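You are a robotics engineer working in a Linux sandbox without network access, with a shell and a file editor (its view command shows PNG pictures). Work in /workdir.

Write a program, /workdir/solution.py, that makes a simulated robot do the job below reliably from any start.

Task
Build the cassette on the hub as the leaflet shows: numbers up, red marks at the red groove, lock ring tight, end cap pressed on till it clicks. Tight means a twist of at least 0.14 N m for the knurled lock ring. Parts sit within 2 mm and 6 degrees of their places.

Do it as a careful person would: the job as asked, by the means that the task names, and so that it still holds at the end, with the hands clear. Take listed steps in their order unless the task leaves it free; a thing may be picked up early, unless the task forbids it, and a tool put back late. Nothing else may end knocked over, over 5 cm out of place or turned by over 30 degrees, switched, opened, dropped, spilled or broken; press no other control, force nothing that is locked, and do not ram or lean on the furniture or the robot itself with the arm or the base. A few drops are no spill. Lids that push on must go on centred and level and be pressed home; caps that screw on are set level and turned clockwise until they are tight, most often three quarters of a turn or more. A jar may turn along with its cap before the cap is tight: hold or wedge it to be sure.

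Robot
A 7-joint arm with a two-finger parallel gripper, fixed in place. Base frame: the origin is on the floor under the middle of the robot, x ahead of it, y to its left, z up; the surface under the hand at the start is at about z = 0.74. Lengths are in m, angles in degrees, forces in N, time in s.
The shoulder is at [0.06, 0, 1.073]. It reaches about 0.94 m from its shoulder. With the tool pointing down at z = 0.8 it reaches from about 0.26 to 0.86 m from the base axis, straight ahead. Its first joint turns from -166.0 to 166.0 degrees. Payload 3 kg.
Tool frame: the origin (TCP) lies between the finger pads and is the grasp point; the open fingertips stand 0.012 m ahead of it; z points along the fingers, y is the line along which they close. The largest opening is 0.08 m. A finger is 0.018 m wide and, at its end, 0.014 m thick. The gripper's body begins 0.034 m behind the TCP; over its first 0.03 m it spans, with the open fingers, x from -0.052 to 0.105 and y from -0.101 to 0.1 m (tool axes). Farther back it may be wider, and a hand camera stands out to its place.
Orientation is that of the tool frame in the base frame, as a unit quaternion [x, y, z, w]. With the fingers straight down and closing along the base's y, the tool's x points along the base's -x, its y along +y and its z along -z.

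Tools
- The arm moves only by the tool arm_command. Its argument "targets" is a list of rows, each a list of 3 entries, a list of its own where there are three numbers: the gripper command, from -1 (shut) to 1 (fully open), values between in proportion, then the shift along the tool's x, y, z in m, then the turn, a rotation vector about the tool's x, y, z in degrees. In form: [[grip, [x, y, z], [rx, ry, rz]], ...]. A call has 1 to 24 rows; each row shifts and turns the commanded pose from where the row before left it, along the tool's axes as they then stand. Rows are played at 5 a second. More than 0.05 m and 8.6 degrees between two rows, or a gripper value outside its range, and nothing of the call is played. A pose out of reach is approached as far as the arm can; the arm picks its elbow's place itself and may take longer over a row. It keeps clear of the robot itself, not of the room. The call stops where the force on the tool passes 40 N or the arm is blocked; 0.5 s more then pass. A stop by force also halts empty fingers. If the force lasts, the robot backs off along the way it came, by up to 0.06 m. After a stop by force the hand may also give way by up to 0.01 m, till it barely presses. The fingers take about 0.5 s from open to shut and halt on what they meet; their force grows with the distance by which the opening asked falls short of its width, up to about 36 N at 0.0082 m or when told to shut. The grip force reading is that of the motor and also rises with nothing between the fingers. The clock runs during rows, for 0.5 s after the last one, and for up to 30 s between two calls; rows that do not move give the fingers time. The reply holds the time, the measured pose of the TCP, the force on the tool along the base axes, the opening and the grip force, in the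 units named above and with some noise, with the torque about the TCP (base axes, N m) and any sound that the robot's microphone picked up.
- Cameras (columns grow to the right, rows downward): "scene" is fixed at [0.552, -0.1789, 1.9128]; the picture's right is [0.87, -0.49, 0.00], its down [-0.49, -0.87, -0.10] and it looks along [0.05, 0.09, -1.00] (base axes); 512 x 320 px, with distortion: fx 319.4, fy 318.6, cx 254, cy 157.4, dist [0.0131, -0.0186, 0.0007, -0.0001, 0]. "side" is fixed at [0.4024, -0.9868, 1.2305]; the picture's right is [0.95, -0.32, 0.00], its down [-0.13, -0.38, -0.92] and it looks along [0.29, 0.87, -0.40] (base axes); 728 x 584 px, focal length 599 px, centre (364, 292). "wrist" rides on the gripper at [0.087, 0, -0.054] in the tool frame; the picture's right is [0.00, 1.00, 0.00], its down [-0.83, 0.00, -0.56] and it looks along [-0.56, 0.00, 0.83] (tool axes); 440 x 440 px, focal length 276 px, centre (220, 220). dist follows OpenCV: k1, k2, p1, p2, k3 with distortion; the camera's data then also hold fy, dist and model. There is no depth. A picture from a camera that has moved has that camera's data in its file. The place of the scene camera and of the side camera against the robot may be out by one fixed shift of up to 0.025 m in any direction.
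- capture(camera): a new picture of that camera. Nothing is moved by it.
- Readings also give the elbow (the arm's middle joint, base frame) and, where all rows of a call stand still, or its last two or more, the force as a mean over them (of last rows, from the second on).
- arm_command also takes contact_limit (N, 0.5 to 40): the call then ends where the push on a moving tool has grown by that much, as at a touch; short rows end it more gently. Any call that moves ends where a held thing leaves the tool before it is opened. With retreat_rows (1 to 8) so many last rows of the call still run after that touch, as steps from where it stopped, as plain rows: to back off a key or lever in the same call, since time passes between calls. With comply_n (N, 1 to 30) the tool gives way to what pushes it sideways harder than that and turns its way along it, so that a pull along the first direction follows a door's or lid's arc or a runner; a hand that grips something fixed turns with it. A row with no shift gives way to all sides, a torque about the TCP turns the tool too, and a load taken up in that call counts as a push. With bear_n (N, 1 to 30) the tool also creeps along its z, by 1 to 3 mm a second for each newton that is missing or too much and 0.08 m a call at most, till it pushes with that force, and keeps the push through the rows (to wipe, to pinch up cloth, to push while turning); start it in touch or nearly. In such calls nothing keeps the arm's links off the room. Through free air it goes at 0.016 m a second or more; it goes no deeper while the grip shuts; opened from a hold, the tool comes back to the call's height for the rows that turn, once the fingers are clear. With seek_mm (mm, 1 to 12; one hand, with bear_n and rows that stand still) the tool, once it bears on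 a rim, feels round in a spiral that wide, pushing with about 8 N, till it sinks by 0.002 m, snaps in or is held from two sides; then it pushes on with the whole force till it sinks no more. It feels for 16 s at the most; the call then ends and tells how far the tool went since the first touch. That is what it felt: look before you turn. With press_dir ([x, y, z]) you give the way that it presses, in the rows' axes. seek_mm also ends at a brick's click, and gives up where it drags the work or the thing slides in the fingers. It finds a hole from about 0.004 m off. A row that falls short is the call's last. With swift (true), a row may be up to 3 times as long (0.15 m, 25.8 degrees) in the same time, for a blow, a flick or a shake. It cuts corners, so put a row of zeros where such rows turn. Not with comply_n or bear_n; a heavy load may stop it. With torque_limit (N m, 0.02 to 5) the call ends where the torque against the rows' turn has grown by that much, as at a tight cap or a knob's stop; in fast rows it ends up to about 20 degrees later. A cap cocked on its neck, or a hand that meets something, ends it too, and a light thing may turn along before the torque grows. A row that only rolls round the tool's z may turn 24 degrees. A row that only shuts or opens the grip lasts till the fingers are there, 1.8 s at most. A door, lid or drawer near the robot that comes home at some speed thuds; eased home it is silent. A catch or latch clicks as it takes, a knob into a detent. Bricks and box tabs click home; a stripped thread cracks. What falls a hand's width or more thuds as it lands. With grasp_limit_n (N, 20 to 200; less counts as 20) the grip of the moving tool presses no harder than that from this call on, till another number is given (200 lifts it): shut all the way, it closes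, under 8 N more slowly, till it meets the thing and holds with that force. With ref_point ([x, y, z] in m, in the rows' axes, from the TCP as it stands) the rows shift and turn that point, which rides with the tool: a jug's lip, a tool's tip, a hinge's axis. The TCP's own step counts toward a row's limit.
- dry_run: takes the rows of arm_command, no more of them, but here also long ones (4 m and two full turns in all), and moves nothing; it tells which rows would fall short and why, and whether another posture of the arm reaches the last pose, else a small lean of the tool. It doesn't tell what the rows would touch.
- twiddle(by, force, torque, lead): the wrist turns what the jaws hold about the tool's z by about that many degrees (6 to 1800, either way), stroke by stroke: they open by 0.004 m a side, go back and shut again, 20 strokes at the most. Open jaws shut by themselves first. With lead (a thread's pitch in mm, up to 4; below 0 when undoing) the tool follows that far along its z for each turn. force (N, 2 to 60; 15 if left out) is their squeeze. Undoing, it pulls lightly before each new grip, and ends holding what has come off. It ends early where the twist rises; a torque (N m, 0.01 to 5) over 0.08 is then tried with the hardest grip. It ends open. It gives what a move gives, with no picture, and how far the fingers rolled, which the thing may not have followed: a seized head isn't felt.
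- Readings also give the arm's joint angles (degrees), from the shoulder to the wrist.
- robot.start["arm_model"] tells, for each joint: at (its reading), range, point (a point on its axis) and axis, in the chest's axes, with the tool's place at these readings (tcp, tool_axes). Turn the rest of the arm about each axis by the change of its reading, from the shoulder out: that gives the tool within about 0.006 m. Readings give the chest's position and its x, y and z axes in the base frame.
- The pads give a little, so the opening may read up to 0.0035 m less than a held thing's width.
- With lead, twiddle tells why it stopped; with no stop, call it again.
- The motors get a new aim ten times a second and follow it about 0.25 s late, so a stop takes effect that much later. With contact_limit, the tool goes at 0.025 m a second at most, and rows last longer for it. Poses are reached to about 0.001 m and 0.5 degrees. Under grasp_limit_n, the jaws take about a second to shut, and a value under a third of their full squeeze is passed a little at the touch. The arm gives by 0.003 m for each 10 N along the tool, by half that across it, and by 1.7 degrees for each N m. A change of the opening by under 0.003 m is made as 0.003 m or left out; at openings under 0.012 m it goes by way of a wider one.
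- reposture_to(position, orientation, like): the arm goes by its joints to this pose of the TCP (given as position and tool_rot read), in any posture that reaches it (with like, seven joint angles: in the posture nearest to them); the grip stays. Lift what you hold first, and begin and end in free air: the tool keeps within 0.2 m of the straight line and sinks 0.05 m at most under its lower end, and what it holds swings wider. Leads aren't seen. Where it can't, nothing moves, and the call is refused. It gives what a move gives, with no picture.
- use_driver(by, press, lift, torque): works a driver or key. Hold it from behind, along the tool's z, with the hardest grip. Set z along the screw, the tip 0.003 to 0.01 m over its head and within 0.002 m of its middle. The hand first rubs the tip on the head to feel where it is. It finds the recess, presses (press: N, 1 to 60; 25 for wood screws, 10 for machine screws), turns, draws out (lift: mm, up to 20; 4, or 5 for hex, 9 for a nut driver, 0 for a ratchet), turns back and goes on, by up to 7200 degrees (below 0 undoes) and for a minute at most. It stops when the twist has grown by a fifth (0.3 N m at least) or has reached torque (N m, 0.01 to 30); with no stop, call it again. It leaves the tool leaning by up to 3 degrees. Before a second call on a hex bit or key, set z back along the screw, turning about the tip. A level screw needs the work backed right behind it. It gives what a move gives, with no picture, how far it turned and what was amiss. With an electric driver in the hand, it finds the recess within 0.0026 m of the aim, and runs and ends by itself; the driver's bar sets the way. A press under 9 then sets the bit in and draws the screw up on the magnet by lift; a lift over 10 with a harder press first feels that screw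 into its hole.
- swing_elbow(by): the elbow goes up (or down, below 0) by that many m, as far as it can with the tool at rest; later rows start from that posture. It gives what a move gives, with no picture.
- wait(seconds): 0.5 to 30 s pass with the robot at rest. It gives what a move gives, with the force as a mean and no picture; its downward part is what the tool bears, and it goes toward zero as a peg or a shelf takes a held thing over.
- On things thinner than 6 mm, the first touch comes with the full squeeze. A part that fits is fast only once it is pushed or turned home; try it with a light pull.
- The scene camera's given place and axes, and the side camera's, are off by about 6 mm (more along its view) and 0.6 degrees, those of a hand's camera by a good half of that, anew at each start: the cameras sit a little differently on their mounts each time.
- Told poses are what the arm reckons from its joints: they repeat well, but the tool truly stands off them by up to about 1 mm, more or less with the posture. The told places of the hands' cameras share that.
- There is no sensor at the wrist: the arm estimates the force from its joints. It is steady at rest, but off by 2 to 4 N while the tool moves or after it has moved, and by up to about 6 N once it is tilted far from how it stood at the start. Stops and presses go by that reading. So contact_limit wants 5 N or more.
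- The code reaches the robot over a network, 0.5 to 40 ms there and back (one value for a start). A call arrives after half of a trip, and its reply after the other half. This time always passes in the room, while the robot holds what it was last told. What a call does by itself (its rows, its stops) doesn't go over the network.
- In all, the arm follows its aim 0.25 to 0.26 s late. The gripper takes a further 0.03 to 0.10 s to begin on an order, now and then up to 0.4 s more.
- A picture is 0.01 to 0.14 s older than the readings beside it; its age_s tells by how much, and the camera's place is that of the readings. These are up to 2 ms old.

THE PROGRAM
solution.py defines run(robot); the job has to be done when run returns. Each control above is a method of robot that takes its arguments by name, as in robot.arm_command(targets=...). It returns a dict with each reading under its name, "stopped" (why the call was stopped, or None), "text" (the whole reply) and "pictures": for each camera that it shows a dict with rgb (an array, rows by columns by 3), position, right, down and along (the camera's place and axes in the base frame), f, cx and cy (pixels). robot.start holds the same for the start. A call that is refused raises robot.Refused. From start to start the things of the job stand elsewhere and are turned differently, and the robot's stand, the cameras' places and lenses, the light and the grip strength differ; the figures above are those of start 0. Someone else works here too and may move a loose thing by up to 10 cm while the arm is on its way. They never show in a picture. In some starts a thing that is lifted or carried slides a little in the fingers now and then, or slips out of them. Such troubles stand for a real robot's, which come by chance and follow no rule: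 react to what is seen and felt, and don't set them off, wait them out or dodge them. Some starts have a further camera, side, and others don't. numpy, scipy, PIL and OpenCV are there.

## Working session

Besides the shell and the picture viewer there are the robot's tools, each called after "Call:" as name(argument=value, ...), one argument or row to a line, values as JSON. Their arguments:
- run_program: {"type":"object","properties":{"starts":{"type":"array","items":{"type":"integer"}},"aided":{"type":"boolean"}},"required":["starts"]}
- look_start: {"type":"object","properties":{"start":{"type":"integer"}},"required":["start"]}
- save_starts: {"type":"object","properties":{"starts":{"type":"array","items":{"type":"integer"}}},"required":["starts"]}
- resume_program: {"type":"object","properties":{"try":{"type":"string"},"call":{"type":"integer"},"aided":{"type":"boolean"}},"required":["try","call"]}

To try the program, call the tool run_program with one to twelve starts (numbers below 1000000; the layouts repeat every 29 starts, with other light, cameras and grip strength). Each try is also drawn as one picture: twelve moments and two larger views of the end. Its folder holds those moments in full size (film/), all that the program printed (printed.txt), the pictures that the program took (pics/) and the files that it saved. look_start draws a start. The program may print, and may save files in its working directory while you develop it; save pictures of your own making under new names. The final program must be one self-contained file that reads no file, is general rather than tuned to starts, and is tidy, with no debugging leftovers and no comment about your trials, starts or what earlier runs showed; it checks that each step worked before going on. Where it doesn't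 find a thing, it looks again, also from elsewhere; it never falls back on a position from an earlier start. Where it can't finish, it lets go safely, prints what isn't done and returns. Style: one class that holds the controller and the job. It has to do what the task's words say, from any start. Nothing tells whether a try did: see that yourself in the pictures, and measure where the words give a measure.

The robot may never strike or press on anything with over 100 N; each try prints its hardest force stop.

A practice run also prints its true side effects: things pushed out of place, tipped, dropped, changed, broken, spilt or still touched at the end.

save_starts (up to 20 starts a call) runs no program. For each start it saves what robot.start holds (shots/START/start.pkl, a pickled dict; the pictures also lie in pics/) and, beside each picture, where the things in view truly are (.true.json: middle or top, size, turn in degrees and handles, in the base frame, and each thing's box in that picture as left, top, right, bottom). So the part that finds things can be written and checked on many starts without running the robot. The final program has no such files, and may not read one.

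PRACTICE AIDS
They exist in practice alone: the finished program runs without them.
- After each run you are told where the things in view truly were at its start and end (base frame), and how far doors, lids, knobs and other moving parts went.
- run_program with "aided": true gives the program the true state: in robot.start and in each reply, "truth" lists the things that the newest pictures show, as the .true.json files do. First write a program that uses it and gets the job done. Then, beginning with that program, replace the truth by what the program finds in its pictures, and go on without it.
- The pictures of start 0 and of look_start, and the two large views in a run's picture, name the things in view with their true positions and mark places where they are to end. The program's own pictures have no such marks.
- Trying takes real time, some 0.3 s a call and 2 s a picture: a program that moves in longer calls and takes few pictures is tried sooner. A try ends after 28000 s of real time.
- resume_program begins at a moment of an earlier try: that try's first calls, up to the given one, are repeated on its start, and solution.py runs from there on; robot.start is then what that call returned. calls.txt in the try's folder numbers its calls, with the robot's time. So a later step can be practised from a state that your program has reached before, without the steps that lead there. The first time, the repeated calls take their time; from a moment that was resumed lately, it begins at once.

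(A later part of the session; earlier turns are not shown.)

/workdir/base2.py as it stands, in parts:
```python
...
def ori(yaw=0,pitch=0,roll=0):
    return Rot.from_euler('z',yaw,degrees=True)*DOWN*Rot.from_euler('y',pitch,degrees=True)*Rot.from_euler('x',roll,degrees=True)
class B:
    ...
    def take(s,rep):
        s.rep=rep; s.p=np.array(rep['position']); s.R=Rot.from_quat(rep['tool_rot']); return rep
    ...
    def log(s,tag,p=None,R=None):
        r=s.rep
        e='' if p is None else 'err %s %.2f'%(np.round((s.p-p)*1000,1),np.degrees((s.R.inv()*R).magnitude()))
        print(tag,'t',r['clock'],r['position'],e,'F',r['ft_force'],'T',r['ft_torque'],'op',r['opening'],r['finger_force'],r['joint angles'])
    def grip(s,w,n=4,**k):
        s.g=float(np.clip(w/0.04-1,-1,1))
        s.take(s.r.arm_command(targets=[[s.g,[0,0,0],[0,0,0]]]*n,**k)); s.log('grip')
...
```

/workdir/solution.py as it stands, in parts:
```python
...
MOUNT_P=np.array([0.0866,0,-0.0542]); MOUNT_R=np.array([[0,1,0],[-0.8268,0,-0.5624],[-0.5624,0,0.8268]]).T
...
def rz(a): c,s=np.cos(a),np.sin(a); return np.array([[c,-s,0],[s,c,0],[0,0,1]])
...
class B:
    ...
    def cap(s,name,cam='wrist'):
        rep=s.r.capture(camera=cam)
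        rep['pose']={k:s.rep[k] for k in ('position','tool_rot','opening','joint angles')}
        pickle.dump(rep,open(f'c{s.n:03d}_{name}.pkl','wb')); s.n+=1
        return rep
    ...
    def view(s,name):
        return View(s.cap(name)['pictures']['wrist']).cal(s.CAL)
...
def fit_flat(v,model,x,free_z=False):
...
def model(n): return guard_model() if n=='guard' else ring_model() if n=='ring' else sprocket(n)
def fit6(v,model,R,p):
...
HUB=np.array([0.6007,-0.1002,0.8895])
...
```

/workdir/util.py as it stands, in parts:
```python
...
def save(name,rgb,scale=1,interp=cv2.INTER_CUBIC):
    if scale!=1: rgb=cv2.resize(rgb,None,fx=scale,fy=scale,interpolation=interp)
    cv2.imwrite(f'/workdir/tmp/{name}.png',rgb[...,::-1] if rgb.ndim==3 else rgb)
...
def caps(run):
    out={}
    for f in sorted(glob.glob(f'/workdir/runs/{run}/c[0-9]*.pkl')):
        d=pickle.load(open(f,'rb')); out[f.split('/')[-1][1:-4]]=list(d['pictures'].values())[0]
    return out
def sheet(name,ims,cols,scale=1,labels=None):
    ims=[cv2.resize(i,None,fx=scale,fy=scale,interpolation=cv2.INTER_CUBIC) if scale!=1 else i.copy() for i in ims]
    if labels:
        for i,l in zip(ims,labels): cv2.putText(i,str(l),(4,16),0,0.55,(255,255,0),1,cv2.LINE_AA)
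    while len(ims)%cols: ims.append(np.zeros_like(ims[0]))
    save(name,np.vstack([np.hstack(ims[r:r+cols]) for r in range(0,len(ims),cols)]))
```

View /workdir/tmp/s.png

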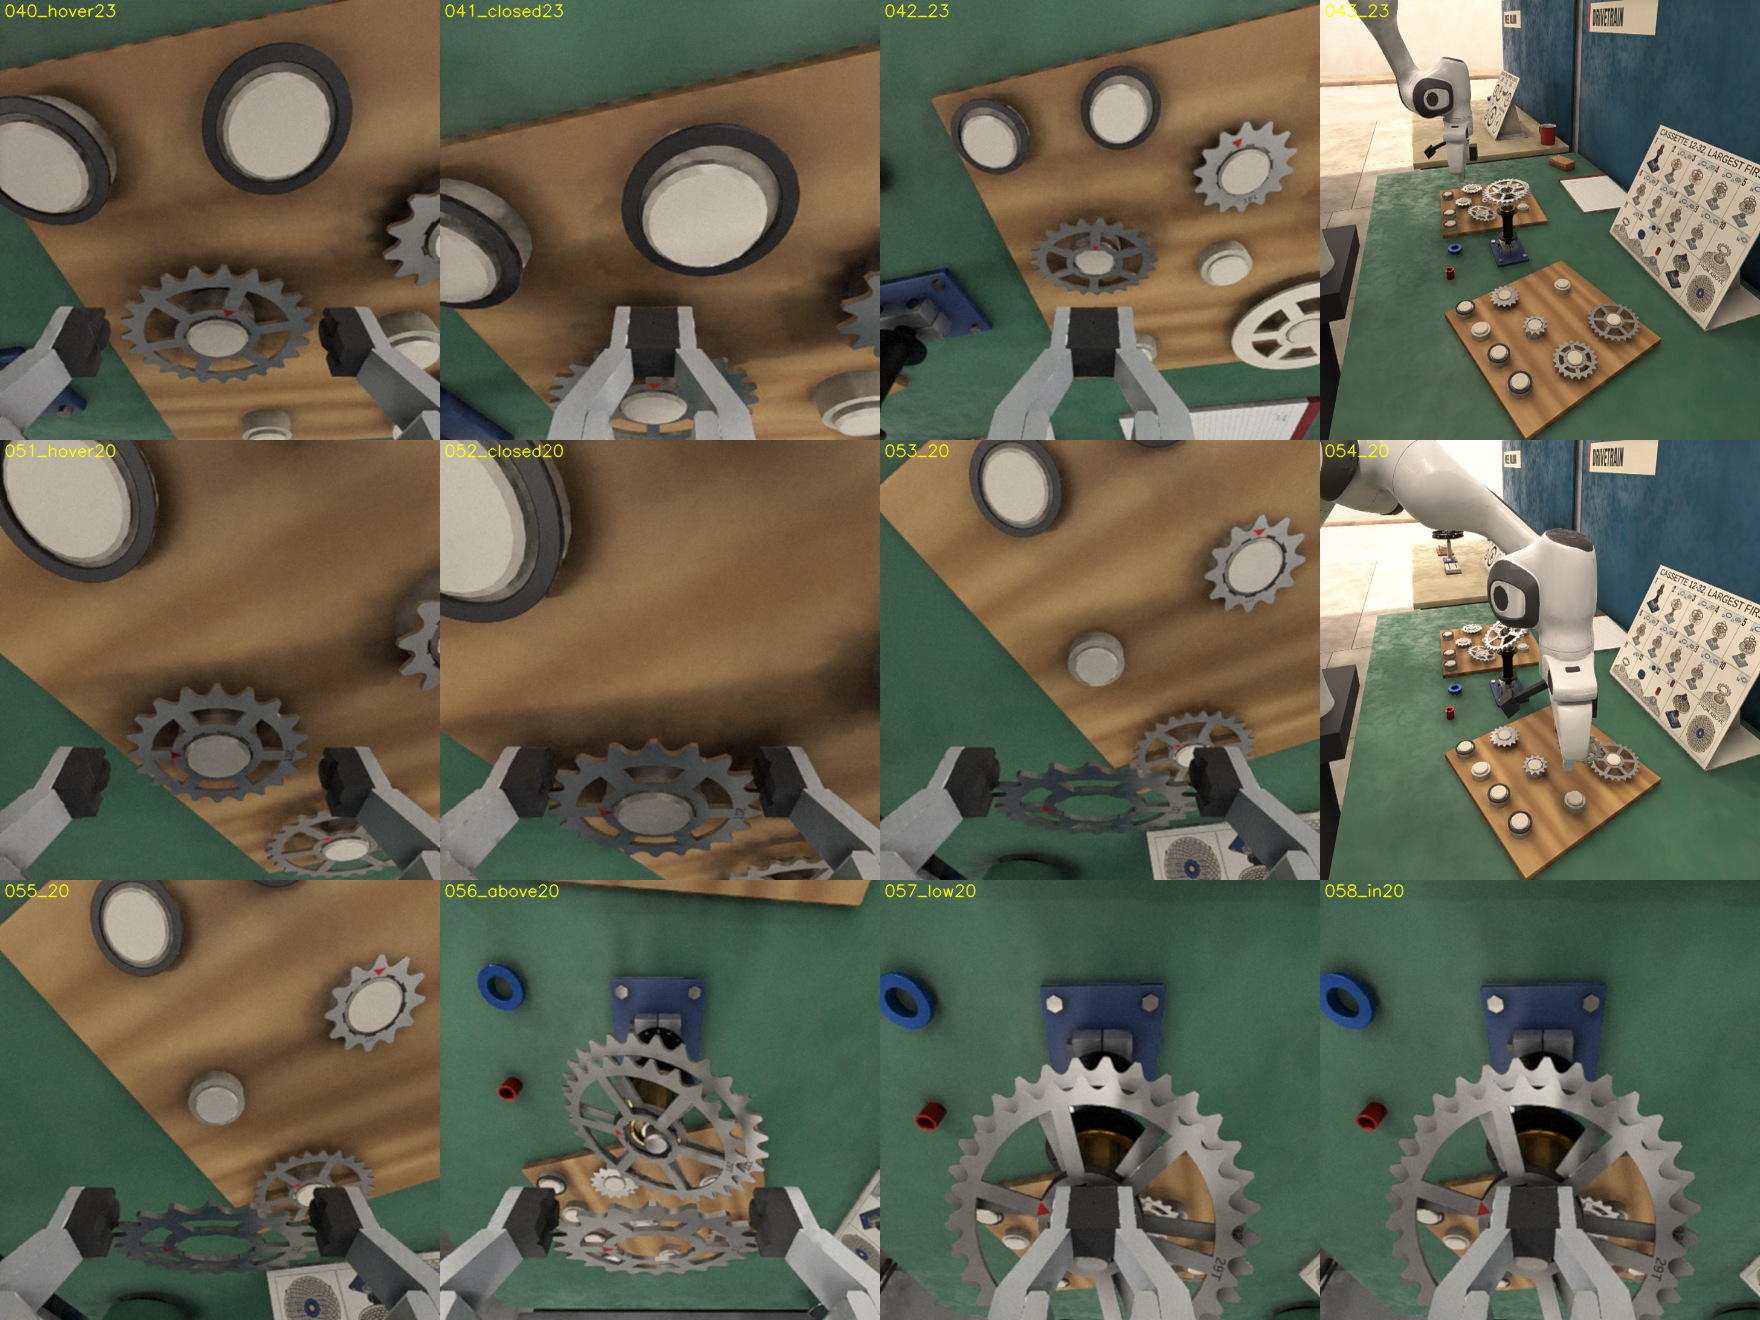

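View /workdir/runs/006_start0/film.png

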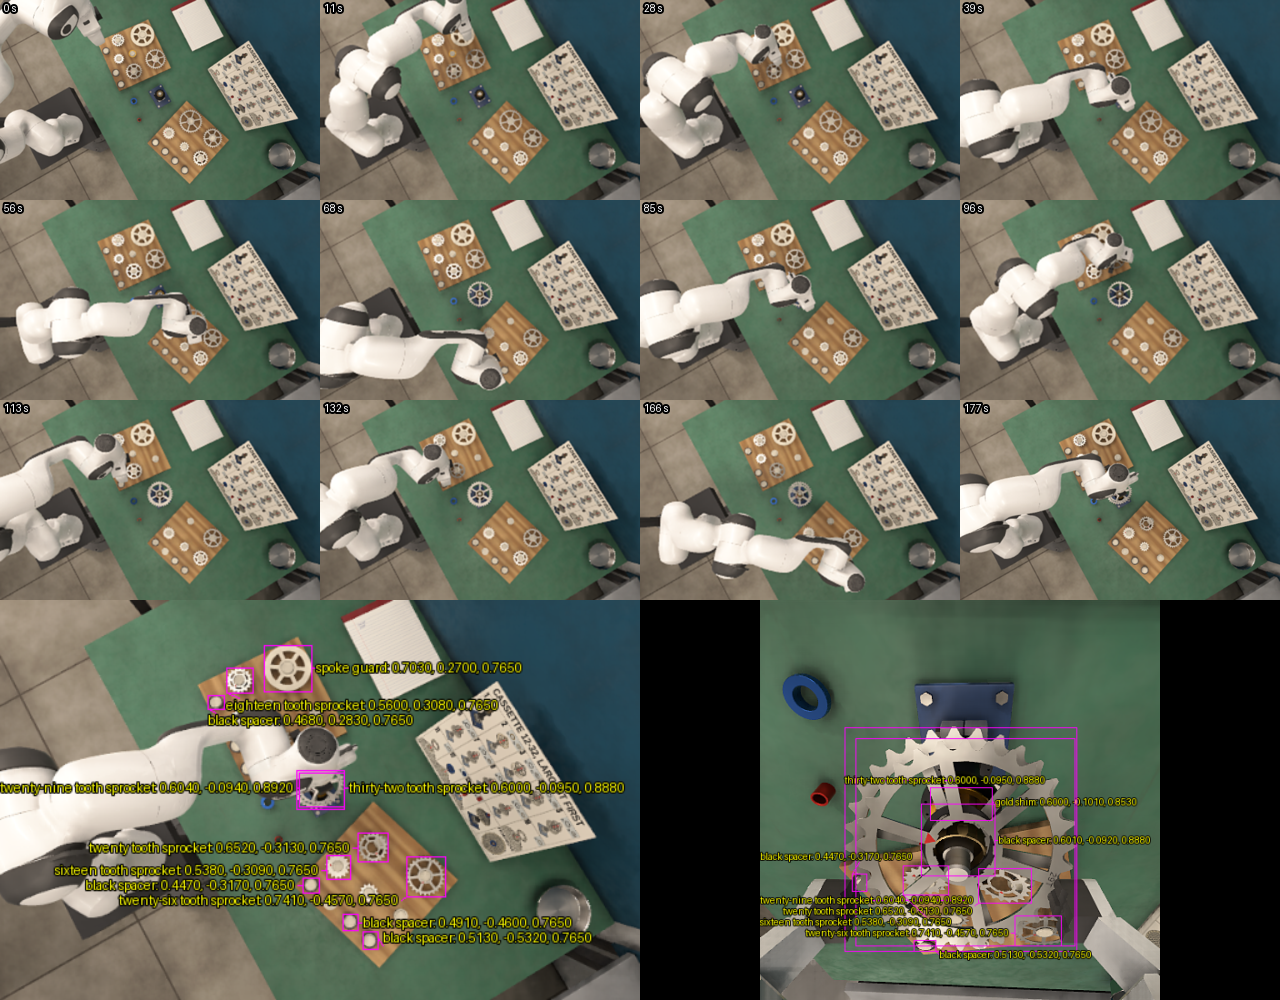

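```bash
cd /workdir; cat > base3.py <<'EOF'
exec(open('/workdir/base2.py').read())
EOF
cat base2.py > base3.py; cat >> base3.py <<'EOF'
class C(B):
    """tracks the commanded pose"""
    def __init__(s,robot):
        B.__init__(s,robot); s.cp=s.p.copy(); s.cR=s.R; s.model=robot.start.get('arm_model')
    def path(s,poses,**k):
        rows=[];p,R=s.cp,s.cR
        for q,Q in poses:
            rows.append([s.g,R.inv().apply(q-p).tolist(),(R.inv()*Q).as_rotvec(degrees=True).tolist()]); p,R=q,Q
        for i in range(0,len(rows),24):
            rep=s.take(s.r.arm_command(targets=rows[i:i+24],**k))
            if rep['stopped']:
                print('STOP',rep['stopped']); s.cp,s.cR=s.p.copy(),s.R; return rep
        s.cp,s.cR=np.array(p),R
        if 'bear_n' in k or 'comply_n' in k: s.cp,s.cR=s.p.copy(),s.R
        return rep
    def line(s,p,R,step=0.04,ang=8.0,p0=None,R0=None):
        p0=s.cp if p0 is None else p0; R0=s.cR if R0 is None else R0
        d=np.array(p)-p0; rv=(R0.inv()*R).as_rotvec()
        n=int(max(1,np.ceil(np.linalg.norm(d)/step),np.ceil(np.degrees(np.linalg.norm(rv))/ang)))
        return [(p0+d*i/n,R0*Rot.from_rotvec(rv*i/n)) for i in range(1,n+1)]
    def go(s,p,R,step=0.04,ang=8.0,quiet=False,**k):
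        rep=s.path(s.line(p,R,step,ang),**k)
        if not quiet: s.log('go',np.array(p),R)
        return rep
    def rep_to(s,p,R):
        B.rep_to(s,p,R); s.cp,s.cR=np.array(p,float),R
    def err(s):
        return np.r_[(s.p-s.cp)*1e3,(s.R*s.cR.inv()).as_rotvec(degrees=True)].round(2)
EOF
cat base3.py > solution.py; cat >> solution.py <<'EOF'
def run(robot):
    b=C(robot); rng=np.random.default_rng(0)
    # pad profile on 18T
    xy=np.array([0.5525,0.3122]); R=ori(205-180+0)
    b.go([*xy,0.85],R); b.go([*xy,0.785],R)
    for dz in (10.5,9,7.5,6,4.5,3,1.5,0,-1.5):
        b.go([*xy,0.766+dz*1e-3],R,quiet=True,contact_limit=6); b.grip(0,3); print('dz',dz,(b.p[2]-0.766)*1e3,b.rep['opening']); b.grip(0.08,2)
    b.go([*xy,0.97],R)
    for yaw,pitch in ((0,0),(90,30),(170,30)):
        R=ori(yaw,pitch); P=np.array([0.6,-0.1,0.96])
        b.rep_to(P,R)
        print('still')
        for i in range(8): b.path([(b.cp,b.cR)]); print(b.err(),b.rep['ft_force'])
        print('steps')
        for i in range(8): b.go(P+rng.normal(size=3)*0.003,R,quiet=True); print(b.err(),b.rep['ft_force'])
        print('slow down')
        for i in range(4):
            b.go(P+[0,0,0.01],R,quiet=True); b.go(P,R,step=0.002,quiet=True); print(b.err(),b.rep['ft_force'])
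        print('dither')
        for i in range(6):
            Q=P+rng.normal(size=3)*0.003
            b.path([(Q+a*np.array([np.cos(k*np.pi/2),np.sin(k*np.pi/2),0.7*np.cos(k*np.pi/2+1)]),R) for k,a in enumerate(np.linspace(0.002,0,12))]); print(b.err(),b.rep['ft_force'])
        print('wait')
        for i in range(4):
            b.go(P+rng.normal(size=3)*0.003,R,quiet=True); e=b.err(); b.take(robot.wait(seconds=4)); print(e,b.err(),b.rep['ft_force'])
        print('tiny')
        for i in range(12):
            b.go(P+[i*0.0002,0,0],R,quiet=True); print(((b.p-P)*1e3).round(1),b.err())
    print(b.rep['text'])
EOF
```

```text
(no output)
```

Call:
run_program(
  starts=[0],
  aided=true,
)

```text
start 0: the program ran to its end; ended at 252 s after 183 calls; force stops 0; side effects: none; picture: runs/007_start0/film.png
truly, at the start (base frame, m): spoke guard middle [0.693, 0.269, 0.765], turned -95.0 degrees; gold shim middle [0.586, 0.198, 0.765], turned -95.0 degrees; thirty-two tooth sprocket middle [0.681, -0.313, 0.765], turned -108.0 degrees; black spacer middle [0.439, 0.071, 0.765], turned -95.0 degrees; twenty-nine tooth sprocket middle [0.688, 0.104, 0.765], turned -45.0 degrees; black spacer middle [0.446, 0.146, 0.765], turned -95.0 degrees; twenty-six tooth sprocket middle [0.741, -0.457, 0.765], turned -53.0 degrees; black spacer middle [0.447, -0.317, 0.765], turned -73.0 degrees; twenty-three tooth sprocket middle [0.542, 0.102, 0.765], turned -120.0 degrees; black spacer middle [0.469, -0.389, 0.765], turned -73.0 degrees; twenty tooth sprocket middle [0.624, -0.519, 0.765], turned -13.0 degrees; black spacer middle [0.491, -0.461, 0.765], turned -73.0 degrees; eighteen tooth sprocket middle [0.552, 0.312, 0.765], turned -65.0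 degrees; black spacer middle [0.513, -0.532, 0.765], turned -73.0 degrees; sixteen tooth sprocket middle [0.538, -0.309, 0.765], turned -128.0 degrees; black spacer middle [0.459, 0.29, 0.765], turned -95.0 degrees
truly, at the end (base frame, m): spoke guard middle [0.693, 0.269, 0.765], turned -95.0 degrees; gold shim middle [0.586, 0.198, 0.765], turned -95.0 degrees; thirty-two tooth sprocket middle [0.681, -0.313, 0.765], turned -108.0 degrees; black spacer middle [0.439, 0.071, 0.765], turned -95.0 degrees; twenty-nine tooth sprocket middle [0.688, 0.104, 0.765], turned -45.0 degrees; black spacer middle [0.446, 0.146, 0.765], turned -95.0 degrees; twenty-six tooth sprocket middle [0.741, -0.457, 0.765], turned -53.0 degrees; black spacer middle [0.447, -0.317, 0.765], turned -73.0 degrees; twenty-three tooth sprocket middle [0.542, 0.102, 0.765], turned -120.0 degrees; black spacer middle [0.469, -0.389, 0.765], turned -73.0 degrees; twenty tooth sprocket middle [0.624, -0.519, 0.765], turned -13.0 degrees; black spacer middle [0.491, -0.461, 0.765], turned -73.0 degrees; eighteen tooth sprocket middle [0.552, 0.312, 0.765], turned -65.0 degrees; black spacer middle [0.513, -0.532, 0.765], turned -73.0 degrees; sixteen tooth sprocket middle [0.538, -0.309, 0.765], turned -128.0 degrees; black spacer middle [0.459, 0.29, 0.765], turned -95.0 degrees
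2]
steps
[-0.25 -0.06  0.44  0.02  0.22 -0.21] [-0.9, -0.6, 0.9]
[-0.63  0.53  0.19  0.02  0.22 -0.21] [-3.2, -0.4, -0.4]
[ 0.02 -0.02 -0.66  0.02  0.22 -0.21] [-2.3, 0.2, -0.1]
[-0.08 -0.03  0.01  0.05  0.19 -0.33] [-1.6, -0.6, 0.4]
[ 0.14 -0.13  0.37  0.02  0.22 -0.21] [-0.4, -1.4, 0.1]
[-0.22 -0.19 -0.19  0.02  0.22 -0.21] [-0.9, -1.3, 1.0]
[ 0.47 -0.18  0.11  0.02  0.22 -0.21] [-1.0, -0.5, 0.3]
[-0.31  0.13 -0.01  0.02  0.22 -0.21] [-1.2, 0.7, 0.3]
slow down
[-0.1  -0.2   0.1   0.02  0.22 -0.21] [-1.6, -1.4, 0.9]
[ 0.3   0.    0.6   0.02  0.22 -0.21] [-1.8, -1.3, 0.7]
[ 0.3  -0.4   0.6   0.02  0.22 -0.21] [0.0, -0.4, 0.7]
[-0.4  -0.2   1.5   0.02  0.22 -0.21] [-1.3, -1.0, 0.6]
dither
[ 0.62 -0.17  1.24  0.02  0.22 -0.21] [-1.0, -0.8, 0.0]
[ 0.77  0.29  1.35  0.02  0.22 -0.21] [-1.6, -0.5, 1.0]
[ 0.4   0.21  1.68  0.02  0.22 -0.21] [-1.1, -1.3, 0.5]
[ 0.83  0.39  0.95  0.02  0.22 -0.21] [-0.7, -0.6, 1.3]
[ 1.04  0.38  1.6   0.02  0.22 -0.21] [-0.9, -0.4, -0.2]
[ 0.73 -0.29  1.66  0.02  0.22 -0.21] [-2.1, -1.5, 0.9]
wait
[ 0.57  0.45  1.95  0.02  0.22 -0.21] [ 0.67  0.35  1.95  0.02  0.22 -0.21] [-0.7, -2.5, 1.6]
[ 0.63 -0.17  1.36 -0.01  0.23 -0.1 ] [ 0.63 -0.17  1.36  0.02  0.22 -0.21] [-0.8, -0.8, 0.2]
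[ 0.2   0.22  1.56  0.02  0.22 -0.21] [ 0.3   0.22  1.56  0.02  0.22 -0.21] [-1.7, 0.1, 0.8]
[ 0.39  0.66  1.49 -0.12  0.24 -0.13] [ 0.69  0.56  1.49  0.02  0.22 -0.21] [0.2, -1.6, 1.3]
tiny
[0.7 0.  1.1] [ 0.7   0.    1.1   0.03  0.33 -0.21]
[0.6 0.1 1.3] [ 0.4   0.1   1.3   0.02  0.22 -0.21]
[0.6 0.1 1.3] [ 0.2   0.1   1.3   0.02  0.22 -0.21]
[0.6 0.1 1.3] [ 0.    0.1   1.3   0.02  0.22 -0.21]
[ 1.5 -0.4  1.2] [ 0.7  -0.4   1.2   0.02  0.22 -0.21]
[ 1.5 -0.4  1.3] [ 0.5  -0.4   1.3   0.02  0.22 -0.21]
[ 1.5 -0.4  1.3] [ 0.3  -0.4   1.3   0.02  0.22 -0.21]
[ 1.5 -0.4  1.3] [ 0.1  -0.4   1.3   0.02  0.22 -0.21]
[ 2.4 -0.4  1.4] [ 0.8  -0.4   1.4   0.02  0.22 -0.21]
[ 2.4 -0.4  1.5] [ 0.6  -0.4   1.5   0.02  0.22 -0.21]
[ 2.4 -0.4  1.5] [ 0.4  -0.4   1.5   0.02  0.22 -0.21]
[ 2.9 -0.6  1.6] [ 0.7  -0.6   1.6   0.02  0.22 -0.21]
clock: 252.2
position: [0.6029, -0.1006, 0.9616]
tool_rot: [0.963, -0.086, 0.256, 0.023]
ft_force: [-1.3, -0.4, 1.1]
ft_torque: [0.19, -0.13, 0.04]
opening: 0.0799
finger_force: 0.0
joint angles: [-17.4, 3.8, 6.5, 145.0, -2.1, 1.5, -178.7]
elbow: [0.161, -0.0222, 1.383]
joints allow a turn about the tool's z of: [350.0, -30.0]
chest position: [-0.0001, 0.0001, 1.073]
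chest axes: [[1.0, 0.0, 0.0], [0.0, 1.0, 0.0], [0.0, 0.0, 1.0]]
```

```bash
cd /workdir; cut -c1-200 runs/007_start0/printed.txt | grep -v '^grip' | head -130
```

```text
go t 2.4 [0.5523, 0.3121, 0.8507] err [-0.2 -0.1  0.7] 0.23 F [-0.9, -2.1, 1.5] T [0.39, -0.25, 0.17] op 0.0799 0.0 [28.8, 24.9, 3.6, 120.2, -3.0, 35.0, 9.5]
go t 3.3 [0.5532, 0.3119, 0.7859] err [ 0.7 -0.3  0.9] 0.17 F [-1.1, -0.6, 1.3] T [0.31, -0.13, 0.1] op 0.0799 0.1 [29.1, 33.1, 3.0, 118.8, -3.9, 28.1, 10.1]
dz 10.5 10.299999999999976 0.076
dz 9 9.199999999999985 0.076
dz 7.5 8.399999999999963 0.076
dz 6 6.099999999999994 0.076
dz 4.5 5.099999999999993 0.0761
dz 3 3.7000000000000366 0.076
dz 1.5 2.0000000000000018 0.076
dz 0 0.7000000000000339 0.076
dz -1.5 -0.9000000000000119 0.0761
go t 33.3 [0.5522, 0.3119, 0.9694] err [-0.3 -0.3 -0.6] 0.17 F [-0.4, -1.1, 0.4] T [0.29, -0.18, 0.22] op 0.0799 0.1 [27.5, 12.6, 5.1, 118.0, -1.7, 49.4, 8.6]
repost [-10.   8.   0. 126.   0.  46. -10.] 0.0000 t 36.0 [0.6007, -0.0995, 0.9598] err [ 0.7  0.5 -0.2] 0.28 F [-1.6, -0.6, -0.4] T [0.19, -0.21, 0.06] op 0.0799 0.0 [-8.4, 8.3, -2.0, 125.6, 0.1, 45.
still
[ 0.3  -0.3   0.   -0.23 -0.11  0.11] [-1.3, -1.7, 0.9]
[ 0.3  -0.2   0.   -0.23 -0.11  0.11] [-1.3, -1.7, 0.9]
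[ 0.3  -0.2   0.   -0.23 -0.11  0.11] [-1.3, -1.7, 0.9]
[ 0.3  -0.2   0.   -0.23 -0.11  0.11] [-1.3, -1.7, 0.9]
[ 0.3  -0.2   0.   -0.23 -0.11  0.11] [-1.3, -1.7, 0.9]
[ 0.3  -0.2   0.   -0.23 -0.11  0.11] [-1.3, -1.7, 0.9]
[ 0.3  -0.2   0.   -0.23 -0.11  0.11] [-1.3, -1.8, 0.9]
[ 0.3  -0.2   0.   -0.23 -0.11  0.11] [-1.3, -1.8, 0.9]
steps
[-0.38  0.2  -0.12 -0.23 -0.11  0.11] [-0.8, -0.7, 0.9]
[ 0.39  0.21 -0.28 -0.23 -0.11  0.11] [-1.0, 0.0, 0.8]
[-0.21  0.26 -0.19 -0.23 -0.11  0.11] [-1.4, -2.1, 0.8]
[-0.4   0.27 -0.02 -0.23 -0.11  0.11] [0.5, -1.8, -0.1]
[ 0.58  0.26  0.24 -0.23 -0.11  0.11] [0.1, -1.5, 0.7]
[-0.1   0.03 -0.45 -0.23 -0.11  0.11] [-0.7, -1.0, 0.6]
[-0.33  0.17  0.29 -0.23 -0.11  0.11] [-0.4, -0.9, 0.8]
[-0.2  -0.4  -0.05 -0.23 -0.11  0.11] [-1.3, -0.6, 0.2]
slow down
[ 0.2  -0.1   0.1  -0.23 -0.11  0.11] [-1.1, -0.3, 1.2]
[ 0.3  -0.2  -0.3  -0.23 -0.11  0.11] [-1.1, -0.2, 0.3]
[ 0.2   0.2  -0.5  -0.23 -0.11  0.11] [-0.9, -0.9, 1.9]
[ 0.3   0.3  -1.   -0.23 -0.11  0.11] [-1.0, -0.2, 1.2]
dither
[ 0.39  0.12 -0.87 -0.23 -0.11  0.11] [0.0, 0.2, -0.3]
[ 0.77  0.17 -0.26 -0.23 -0.11  0.11] [-1.2, -2.0, 0.0]
[ 0.43  0.13 -0.32 -0.23 -0.11  0.11] [0.5, -0.9, 0.9]
[ 0.18 -0.04 -0.67 -0.23 -0.11  0.11] [0.1, 0.1, 0.6]
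[ 0.26 -0.31 -0.25 -0.23 -0.11  0.11] [0.1, -1.2, 0.5]
[ 0.02  0.08 -0.74 -0.23 -0.11  0.11] [-0.4, -0.3, 0.0]
wait
[-0.44 -0.34 -0.29 -0.23 -0.11  0.11] [-0.34 -0.44  0.01 -0.23 -0.11  0.11] [-1.3, -1.1, 0.1]
[-0.26  0.03 -0.68 -0.23 -0.11  0.11] [-0.26  0.03 -0.28 -0.23 -0.11  0.11] [0.5, -1.1, -0.4]
[-0.1  -0.15  0.33 -0.23 -0.11  0.11] [-0.1  -0.45  0.23 -0.23 -0.11  0.11] [-1.5, -0.5, 0.1]
[-0.58  0.11  0.23 -0.23 -0.11  0.11] [ 0.12  0.31  0.23 -0.23 -0.11  0.11] [0.1, 0.7, 0.4]
tiny
[-0.4 -0.5  0. ] [-0.4  -0.5   0.   -0.23 -0.11  0.11]
[-0.4 -0.5  0.1] [-0.6  -0.5   0.1  -0.23 -0.11  0.11]
[ 0.9  0.2 -0.1] [ 0.5   0.2  -0.1  -0.23 -0.11  0.11]
[0.8 0.1 0.1] [ 0.2   0.1   0.1  -0.23 -0.11  0.11]
[0.8 0.1 0.1] [ 0.    0.1   0.1  -0.23 -0.11  0.11]
[0.8 0.1 0.1] [-0.2   0.1   0.1  -0.23 -0.11  0.11]
[0.8 0.1 0.1] [-0.4   0.1   0.1  -0.23 -0.11  0.11]
[0.8 0.1 0.1] [-0.6   0.1   0.1  -0.23 -0.11  0.11]
[ 1.9 -0.6 -0.1] [ 0.3  -0.6  -0.1  -0.23 -0.11  0.11]
[ 1.9 -0.6  0.1] [ 0.1  -0.6   0.1  -0.23 -0.11  0.11]
[ 1.9 -0.6  0.1] [-0.1  -0.6   0.1  -0.23 -0.11  0.11]
[ 1.9 -0.6  0.1] [-0.3  -0.6   0.1  -0.23 -0.11  0.11]
repost [ -3.   9.   0. 126. -40.  50. -66.] 0.0000 t 108.7 [0.5996, -0.1003, 0.9604] err [-0.4 -0.3  0.4] 0.16 F [-1.1, -1.9, 0.4] T [0.21, -0.18, -0.02] op 0.0799 0.1 [-4.3, 9.1, 0.8, 126.1, -40.5, 5
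still
[-0.5 -0.3  0.3  0.   0.   0. ] [-1.0, -1.9, 0.3]
[-0.5 -0.3  0.3  0.   0.   0. ] [-1.0, -1.8, 0.3]
[-0.5 -0.3  0.3  0.   0.   0. ] [-1.0, -1.8, 0.3]
[-0.5 -0.3  0.3  0.   0.   0. ] [-1.0, -1.9, 0.3]
[-0.5 -0.3  0.3  0.   0.   0. ] [-1.1, -1.8, 0.3]
[-0.5 -0.3  0.3  0.   0.   0. ] [-1.0, -1.8, 0.3]
[-0.5 -0.3  0.3  0.   0.   0. ] [-1.0, -1.9, 0.3]
[-0.5 -0.3  0.3  0.   0.   0. ] [-1.0, -1.8, 0.3]
steps
[0.17 0.31 0.01 0.   0.   0.  ] [-0.6, -1.6, 0.5]
[-0.59 -0.35  0.19  0.    0.    0.  ] [-1.6, -0.9, 2.1]
[ 0.11 -0.29  0.18  0.    0.    0.  ] [-2.0, -0.5, -0.2]
[-0.21 -0.09  0.38  0.    0.    0.  ] [-1.1, -3.6, 0.8]
[ 0.05 -0.16  0.4   0.    0.    0.  ] [-2.2, -2.3, 0.6]
[0.11 0.14 0.15 0.   0.   0.  ] [-1.1, -2.0, 1.8]
[-0.41 -0.55  0.03  0.    0.16 -0.04] [-2.5, -2.5, 1.4]
[ 0.16 -0.32  0.39  0.    0.    0.  ] [-0.6, -2.5, 2.3]
slow down
[-0.4 -0.4  0.7  0.   0.   0. ] [-0.7, -1.8, 2.1]
[-0.4 -0.2  1.1  0.   0.   0. ] [-2.1, -1.1, 0.5]
[-0.5 -0.6  1.6  0.   0.   0. ] [-1.0, -1.9, 1.8]
[-0.3  0.1  1.2  0.   0.   0. ] [-1.8, -2.6, 1.2]
dither
[-0.25 -0.91  1.53  0.    0.    0.  ] [-1.1, -1.6, 1.5]
[-0.   -0.67  1.67  0.    0.    0.  ] [-1.5, -1.5, 1.0]
[ 0.03 -0.89  1.36  0.    0.    0.  ] [0.2, -2.4, 0.1]
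[-0.08 -0.24  1.73  0.    0.    0.  ] [-0.9, -2.9, 0.2]
[-0.14 -0.12  1.9   0.    0.    0.  ] [-1.0, -1.9, 0.2]
[0.01 0.05 2.51 0.   0.   0.  ] [-1.1, -2.3, 0.7]
wait
[ 0.02 -0.74  2.12  0.    0.    0.  ] [-0.08 -0.74  2.12  0.    0.    0.  ] [-1.8, -1.7, 0.6]
[-0.1  -0.41  1.33  0.    0.    0.  ] [ 0.1  -0.61  1.33  0.    0.    0.  ] [-1.4, -1.2, 0.4]
[ 0.09 -0.58  1.68  0.    0.16 -0.04] [ 0.09 -0.48  1.88  0.    0.    0.  ] [-1.2, -1.3, 1.2]
[ 0.14 -0.56  1.74  0.    0.    0.  ] [ 0.14 -0.56  1.84  0.    0.    0.  ] [-0.7, -1.5, 0.9]
tiny
[-0.1 -0.9  1.4] [-0.1 -0.9  1.4  0.   0.   0. ]
[-0.1 -1.   1.6] [-0.3 -1.   1.6  0.   0.   0. ]
[-0.1 -1.   1.6] [-0.5 -1.   1.6  0.   0.   0. ]
[-0.1 -1.   1.6] [-0.7 -1.   1.6  0.   0.   0. ]
[ 1.4 -0.4  1.6] [ 0.6 -0.4  1.6  0.   0.   0. ]
[ 1.4 -0.5  1.7] [ 0.4 -0.5  1.7  0.   0.   0. ]
[ 1.4 -0.5  1.7] [ 0.2 -0.5  1.7  0.   0.   0. ]
[ 1.4 -0.5  1.7] [ 0.  -0.5  1.7  0.   0.   0. ]
[ 1.4 -0.5  1.7] [-0.2 -0.5  1.7  0.   0.   0. ]
[ 1.4 -0.5  1.7] [-0.4 -0.5  1.7  0.   0.   0. ]
[ 2.2 -1.   1.5] [ 0.2 -1.   1.5  0.   0.   0. ]
[ 2.3 -0.9  1.5] [ 0.1 -0.9  1.5  0.   0.   0. ]
repost [ -10.    4.    0.  146.    3.    1. -183.] 0.0000 t 182.2 [0.6002, -0.1004, 0.9605] err [ 0.2 -0.4  0.5] 0.31 F [-0.6, 0.0, -0.2] T [0.08, -0.08, 0.23] op 0.0799 0.1 [-15.6, 3.6, 4.9, 145.5, -
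still
[ 0.2  -0.4   0.4   0.02  0.22 -0.21] [-0.6, -0.1, -0.2]
[ 0.2  -0.4   0.4   0.02  0.22 -0.21] [-0.6, -0.1, -0.1]
[ 0.2  -0.4   0.4   0.02  0.22 -0.21] [-0.6, -0.1, -0.3]
[ 0.2  -0.4   0.4   0.02  0.22 -0.21] [-0.6, -0.2, -0.2]
[ 0.2  -0.4   0.4   0.02  0.22 -0.21] [-0.6, -0.1, -0.2]
[ 0.2  -0.4   0.4   0.02  0.22 -0.21] [-0.6, -0.1, -0.2]
[ 0.2  -0.4   0.4   0.02  0.22 -0.21] [-0.6, -0.1, -0.2]
[ 0.2  -0.4   0.4   0.02  0.22 -0.21] [-0.5, -0.1, -0.2]
steps
[-0.25 -0.06  0.44  0.02  0.22 -0.21] [-0.9, -0.6, 0.9]
[-0.63  0.53  0.19  0.02  0.22 -0.21] [-3.2, -0.4, -0.4]
[ 0.02 -0.02 -0.66  0.02  0.22 -0.21] [-2.3, 0.2, -0.1]
[-0.08 -0.03  0.01  0.05  0.19 -0.33] [-1.6, -0.6, 0.4]
[ 0.14 -0.13  0.37  0.02  0.22 -0.21] [-0.4, -1.4, 0.1]
[-0.22 -0.19 -0.19  0.02  0.22 -0.21] [-0.9, -1.3, 1.0]
[ 0.47 -0.18  0.11  0.02  0.22 -0.21] [-1.0, -0.5, 0.3]
[-0.31  0.13 -0.01  0.02  0.22 -0.21] [-1.2, 0.7, 0.3]
slow down
```

```bash
cd /workdir; cat hub0.py; cat ba2.py; head -20 runs/007_start0/calls.txt | cut -c1-300; python -c "
from util import *
c=caps('004_start0'); print(list(c))
k=list(c)[0]; print({a:b for a,b in c[k].items() if a!='rgb'})
c=caps('003_start0'); print(list(c))
"
```

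```text
from fit0 import *
V=views('004_start0'); K=[k for k in V if 'hub' in k and 'roll' not in k and not k.startswith('014')]
cal=np.load('cal0_0.npy')
def vw(k): v=V[k].cal(cal); return dict(position=v.p,right=v.M[:,0],down=v.M[:,1],along=v.M[:,2],f=v.f,cx=220,cy=220,rgb=v.rgb)
# hand-picked axle top centres
pk={'000_hubyaw':(97+268/4,150+535/4),'011_hubpitch':(110+248/4,120+275/4),'002_hubyaw':(115+266/4,200+542/4),'010_hubhi':(123+285/4,130+420/4)}
top=tri([(vw(k),np.array(u)-0.5) for k,u in pk.items()]); print(top)
# vertical slices through the axis, facing the camera
ims=[]
for k in ['014_hubpitch','013_hubpitch','002_hubyaw']:
    v=V[k].cal(cal); d=top-v.p; d[2]=0; d/=np.linalg.norm(d); r=np.array([d[1],-d[0],0])
    g=np.arange(-350,350)*1e-4; Z=np.arange(9100,8100,-1)*1e-4
    P=np.array([top[0],top[1],0])+g[None,:,None]*r+Z[:,None,None]*np.array([0,0,1])
    uv=v.proj(P).astype(np.float32); im=cv2.remap(v.rgb,uv[...,0],uv[...,1],cv2.INTER_CUBIC); im=(255*(im/255.)**0.6).astype(np.uint8)
    im[::100,::5]=(255,255,0); im[::5,50::100]=(255,255,0); ims.append(im)
sheet('a',ims,3,0.9)
from fit0 import *
import sys
V=views('004_start0'); V3=views('003_start0')
parts={32:(0.681,-0.313,-108),29:(0.688,0.104,-45),26:(0.741,-0.457,-53),23:(0.542,0.102,-120),20:(0.624,-0.519,-13),18:(0.552,0.312,-65),16:(0.538,-0.309,-128)}
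Ns=list(parts)
obs=[]
for k,v in list(V.items()):
    for j,N in enumerate(Ns):
        p=np.array([*parts[N][:2],0.766]); uv=v.proj(p); d=(p-v.p)@v.M[:,2]
        if 0<d<0.36 and uv.min()>20 and uv.max()<420 and (v.p[2]-0.766)/np.linalg.norm(p-v.p)>0.4 and not (uv[1]>290 and abs(uv[0]-215)>90) and 'fingers' not in k: obs.append((k,v,j))
obs+=[(k,V3[k],Ns.index(N)) for k,N in [("010_32",32),("017_29",29),("019_23",23),("021_18",18),("014_16",16)]]
for k,v in V3.items(): v.p1=v.p0
print([(k,Ns[j]) for k,v,j in obs])
for mix in (0,1):
    x=np.r_[np.array([4,-3,1,0,0,0])*1e-3,0.766,2.0,6.3,1.75,3.1,9.5,21.8,3.75,np.array([[*parts[N][:2],np.radians(parts[N][2]+270)] for N in Ns]).ravel()]
    x[:3]=[-0.004,0.003,0]
    x0=x.copy()
    def pts(x,j,cache):
        if j not in cache:
            P,T=sprocket(Ns[j],*x[7:14]); M=rz(x[16+3*j]); cache[j]=P@M.T+[x[14+3*j],x[15+3*j],x[6]],T@M.T
        return cache[j]
    # coarse: camera shift by edge score
    best=None
    for a in np.arange(-6,6.1,1):
        for b in np.arange(-6,6.1,1):
            x[:2]=a*1e-3,b*1e-3; sc=0;ca={}
            for k,v,j in obs:
                if k[:3] in('023','024','026','021'):
                    v.cal(x[:6],mix); sc+=v.edges(*pts(x,j,ca),1.5)[2].sum()
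            if best is None or sc>best[0]: best=(sc,a,b)
    print(best); x[:2]=np.array(best[1:])*1e-3
    for w in (3,3,2,2,1.5):
        ca={};E=[v.cal(x[:6],mix).edges(*pts(x,j,ca),w) for k,v,j in obs]
        def res(x):
            ca={}
            return np.concatenate([((v.cal(x[:6],mix).proj(pts(x,j,ca)[0])-e[0])*e[1]).sum(1)*e[2] for (k,v,j),e in zip(obs,E)]+[(x-x0)[14:]*10])
        r=least_squares(res,x,loss='cauchy',f_scale=0.4,x_scale='jac',max_nfev=6); x=r.x
    ww=np.concatenate([e[2] for e in E]); f=r.fun[:len(ww)]
    print('mix',mix,'cal',x[:3]*1e3,np.degrees(x[3:6]),'z',x[6],x[7:14],'cost',r.cost,np.median(abs(f[ww>0.5])))
    print((x-x0)[14:].reshape(-1,3)*[1e3,1e3,57.3])
    np.save(f'cal0_{mix}.npy',x[:6])
    ca={}
    if mix==0: sheet('a',[draw(v.cal(x[:6],mix),pts(x,j,ca)[0])[450:1050,360:960] for k,v,j in obs[-11:]],3)
1 2.4 s arm_command
2 3.3 s arm_command
3 4.2 s arm_command
4 5.6 s arm_command
5 6.7 s arm_command
6 7.5 s arm_command
7 8.8 s arm_command
8 9.8 s arm_command
9 10.5 s arm_command
10 11.9 s arm_command
11 13.0 s arm_command
12 13.8 s arm_command
13 15.1 s arm_command
14 16.1 s arm_command
15 16.8 s arm_command
16 18.2 s arm_command
17 19.1 s arm_command
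18 19.9 s arm_command
19 21.2 s arm_command
20 22.2 s arm_command
['000_hubyaw', '001_hubyaw', '002_hubyaw', '003_hubyaw', '004_hubyaw', '005_hubyaw', '006_hubyaw', '007_hubyaw', '008_hubhi', '009_hubhi', '010_hubhi', '011_hubpitch', '012_hubpitch', '013_hubpitch', '014_hubpitch', '015_hubroll', '016_hubroll', '017_open', '018_fingers', '019_fingers', '020_fingers', '021_20', '022_26', '023_16', '024_16', '025_16', '026_16', '027_cap', '028_ring']
{'position': array([ 0.5285, -0.0827,  0.9753]), 'right': array([-0.0002,  1.    , -0.0002]), 'down': array([0.8273, 0.0002, 0.5617]), 'along': array([ 0.5617, -0.0001, -0.8273]), 'f': 275.9, 'cx': 220.0, 'cy': 220.0, 'age_s': 0.14}
['000_over', '001_leaf', '002_leaf', '003_leaf', '004_leaf', '005_hub', '006_hub', '007_hub', '008_hub', '009_hub', '010_32', '011_26', '012_20', '013_12', '014_16', '015_sp', '016_guard', '017_29', '018_shim', '019_23', '020_14', '021_18', '022_ring', '023_cap']
```

```bash
cd /workdir; cat >> base3.py <<'EOF'
def tool_of(v):
    # tool pose that belongs to the told camera pose
    R=v.M0@MOUNT_R.T; return v.p0-R@MOUNT_P,Rot.from_matrix(R)
def pinch(b,n,xy,mark,k,r,tilt=30,d=0.0035,w=0.013):
    m=model(n); t=np.radians(tilt)
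    def pose(x):
        a=x[3]+np.radians(60*k); R=ori(np.degrees(a),tilt)
        return x[:3]+rz(a)@[r,0,-d]-R.apply([-0.009,0,0.012]),R
    x=np.r_[xy,0.766,np.radians(mark)]; p,R=pose(x)
    b.go([b.cp[0],b.cp[1],0.97],b.cR); b.rep_to(np.r_[p[:2],0.95],R); b.grip(w,1); b.go(p+[0,0,0.02],R)
    x=fit_flat(b.view('hover%s'%n),m,x,True); p,R=pose(x)
    b.go(p+[0,0,0.007],R); b.go(p,R,step=0.002,contact_limit=5); b.view('down%s'%n)
    b.grip(0,3); v=b.view('closed%s'%n); tp,tR=tool_of(v)
    Rp=tR.inv().as_matrix()@rz(x[3]); pp=tR.inv().apply(x[:3]-tp)
    b.go(p+[0,0,0.008],R,step=0.002); b.go([p[0],p[1],0.97],R,step=0.02)
    return m,Rp,pp
def inhand(b,m,Rp,pp,tag):
    v=b.view(tag); tp,tR=tool_of(v); R,p=fit6(v,m,tR.as_matrix()@Rp,tp+tR.apply(pp))
    return tR.inv().as_matrix()@R,tR.inv().apply(p-tp)
EOF
cat base3.py > solution.py; cat >> solution.py <<'EOF'
def run(robot):
    b=C(robot)
    m,Rp,pp=pinch(b,23,[0.543,0.102],150,-1,0.0288)
    Rp,pp=inhand(b,m,Rp,pp,'air')
    R=Rot.from_matrix(rz(np.pi)@Rp.T); p=HUB-R.apply(pp)
    b.go([p[0],p[1],0.97],R,step=0.03)
    Rp,pp=inhand(b,m,Rp,pp,'air2')
    R=Rot.from_matrix(rz(np.pi)@Rp.T); p=HUB-R.apply(pp)
    b.go(p+[0,0,0.025],R,step=0.02); b.view('h25')
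    b.go(p+[0,0,0.012],R,step=0.01); b.view('h12')
    b.go(p+[0,0,0.005],R,step=0.005); b.view('h5'); b.cap('h5','side')
    print(Rp.tolist(),pp.tolist())
EOF
```

```text
(no output)
```

Call:
run_program(
  starts=[0],
  aided=true,
)

```text
start 0: the program ran to its end; ended at 20 s after 22 calls; force stops 0; side effects: gear is still touched; picture: runs/008_start0/film.png
truly, at the start (base frame, m): spoke guard middle [0.693, 0.269, 0.765], turned -95.0 degrees; gold shim middle [0.586, 0.198, 0.765], turned -95.0 degrees; thirty-two tooth sprocket middle [0.681, -0.313, 0.765], turned -108.0 degrees; black spacer middle [0.439, 0.071, 0.765], turned -95.0 degrees; twenty-nine tooth sprocket middle [0.688, 0.104, 0.765], turned -45.0 degrees; black spacer middle [0.446, 0.146, 0.765], turned -95.0 degrees; twenty-six tooth sprocket middle [0.741, -0.457, 0.765], turned -53.0 degrees; black spacer middle [0.447, -0.317, 0.765], turned -73.0 degrees; twenty-three tooth sprocket middle [0.542, 0.102, 0.765], turned -120.0 degrees; black spacer middle [0.469, -0.389, 0.765], turned -73.0 degrees; twenty tooth sprocket middle [0.624, -0.519, 0.765], turned -13.0 degrees; black spacer middle [0.491, -0.461, 0.765], turned -73.0 degrees; eighteen tooth sprocket middle [0.552, 0.312, 0.765], turned -65.0 degrees; black spacer middle [0.513, -0.532, 0.765], turned -73.0 degrees; sixteen tooth sprocket middle [0.538, -0.309, 0.765], turned -128.0 degrees; black spacer middle [0.459, 0.29, 0.765], turned -95.0 degrees
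truly, at the end (base frame, m): spoke guard middle [0.693, 0.269, 0.765], turned -95.0 degrees; gold shim middle [0.586, 0.198, 0.765], turned -95.0 degrees; thirty-two tooth sprocket middle [0.681, -0.313, 0.765], turned -108.0 degrees; black spacer middle [0.439, 0.071, 0.765], turned -95.0 degrees; twenty-nine tooth sprocket middle [0.688, 0.104, 0.765], turned -45.0 degrees; black spacer middle [0.446, 0.146, 0.765], turned -95.0 degrees; twenty-six tooth sprocket middle [0.741, -0.457, 0.765], turned -53.0 degrees; black spacer middle [0.447, -0.317, 0.765], turned -73.0 degrees; twenty-three tooth sprocket middle [0.601, -0.099, 0.895], turned -90.0 degrees; black spacer middle [0.469, -0.389, 0.765], turned -73.0 degrees; twenty tooth sprocket middle [0.624, -0.519, 0.765], turned -13.0 degrees; black spacer middle [0.491, -0.461, 0.765], turned -73.0 degrees; eighteen tooth sprocket middle [0.552, 0.312, 0.765], turned -65.0 degrees; black spacer middle [0.513, -0.532, 0.765], turned -73.0 degrees; sixteen tooth sprocket middle [0.538, -0.309, 0.765], turned -128.0 degrees; black spacer middle [0.459, 0.29, 0.765], turned -95.0 degrees
.4874, 0.2357, 0.9706] err [ 0.1 -0.4  0.6] 0.00 F [-0.1, -0.5, 1.7] T [0.17, -0.09, 0.15] op 0.0799 0.1 [27.0, -2.1, 1.9, 137.3, 0.1, 44.8, 28.9]
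repost [ 23.   8.   0. 127. -31.  62. -47.] 0.0000 t 4.2 [0.5426, 0.1288, 0.95] err [-0.4 -0.2  0. ] 0.27 F [-1.5, -0.9, 1.9] T [0.33, -0.01, -0.01] op 0.0799 0.1 [23.0, 8.3, 0.4, 127.0, -31.5, 61.9, -47.2]
grip t 5.3 [0.5425, 0.129, 0.95]  F [-1.6, -0.9, 1.9] T [0.33, -0.01, 0.0] op 0.013 0.0 [23.1, 8.3, 0.4, 127.0, -31.5, 61.9, -47.1]
go t 6.7 [0.5426, 0.13, 0.7979] err [-0.4  1.   0.5] 0.28 F [-1.2, -2.7, 1.3] T [0.32, -0.08, 0.13] op 0.013 0.0 [23.1, 27.0, -1.3, 126.0, -39.0, 46.5, -35.9]
fit [0.5431 0.1019 0.7661] 149.9 0.88
go t 7.5 [0.5437, 0.1291, 0.7847] err [0.5 0.2 0.2] 0.22 F [-2.9, -2.0, 1.6] T [0.36, -0.23, 0.12] op 0.013 0.1 [23.1, 28.9, -1.6, 125.4, -39.7, 45.4, -35.2]
go t 8.9 [0.5435, 0.1294, 0.7772] err [ 0.3  0.5 -0.3] 0.24 F [-2.9, -2.2, 2.1] T [0.48, -0.27, 0.18] op 0.013 0.1 [23.2, 29.9, -1.7, 125.0, -40.0, 44.7, -34.6]
grip t 10.3 [0.5435, 0.1293, 0.7772]  F [-2.6, -2.1, 2.0] T [0.5, -0.27, 0.18] op 0.0059 35.9 [23.1, 29.9, -1.7, 125.1, -40.0, 44.7, -34.6]
go t 11.9 [0.5433, 0.129, 0.7854] err [ 0.1  0.1 -0.1] 0.23 F [-1.6, -2.0, -1.2] T [0.34, -0.15, -0.03] op 0.0059 35.8 [23.0, 28.7, -1.6, 125.5, -39.6, 45.4, -35.2]
go t 14.5 [0.5431, 0.1297, 0.97] err [-0.1  0.8  0. ] 0.24 F [-0.4, -2.5, -0.1] T [0.41, 0.02, -0.06] op 0.0059 35.7 [22.0, 6.5, 1.7, 126.1, -30.8, 64.3, -48.4]
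in hand shift [ 0.31 -0.27 -0.76] turn [-0.65  0.14 -0.4 ] 0.72
go t 16.8 [0.587, -0.0761, 0.9699] err [-0.5  0.6 -0.1] 0.25 F [-1.5, -1.5, -0.2] T [0.29, -0.2, 0.11] op 0.0059 35.7 [6.3, 1.2, -11.6, 137.6, -47.5, 32.3, -86.7]
in hand shift [ 0.05 -0.01  0.3 ] turn [0.4  0.12 0.04] 0.78
go t 18.0 [0.5875, -0.0761, 0.9267] err [0.  0.5 0.3] 0.29 F [-0.9, -1.6, 0.7] T [0.24, -0.02, 0.16] op 0.0059 36.1 [6.0, 6.8, -12.4, 137.6, -54.0, 27.6, -79.3]
go t 19.0 [0.5874, -0.0759, 0.9136] err [-0.1  0.7  0.2] 0.14 F [-1.0, -3.4, 2.1] T [0.44, 0.12, 0.2] op 0.0059 36.0 [6.1, 8.6, -12.6, 137.2, -55.9, 26.8, -77.2]
go t 20.0 [0.5877, -0.0761, 0.9067] err [0.2 0.5 0.3] 0.25 F [0.0, -1.0, 1.0] T [0.31, 0.14, 0.13] op 0.0059 36.5 [6.2, 9.6, -12.8, 137.0, -56.9, 26.2, -76.1]
[[-0.44001577043879053, 0.7469788899749767, 0.4984061192410351], [0.8622185883734702, 0.5065322401630507, 0.002048301408938848], [-0.25092873017735073, 0.43063630549124987, -0.8669412579664377]] [0.017499610992679736, 0.0004942500484234236, 0.02377168080401328]
```

```bash
cd /workdir; python -c "
from util import *
c=caps('008_start0')
ks=[k for k in c if c[k]['rgb'].shape[1]==440]
print(ks)
sheet('s',[c[k]['rgb'] for k in ks],4,1,ks)
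im=c['007_h5']['rgb']
save('z',(255*(im[70:270,120:320]/255.)**0.7).astype(np.uint8),5)
"
```

```text
['000_hover23', '001_down23', '002_closed23', '003_air', '004_air2', '005_h25', '006_h12', '007_h5']
```

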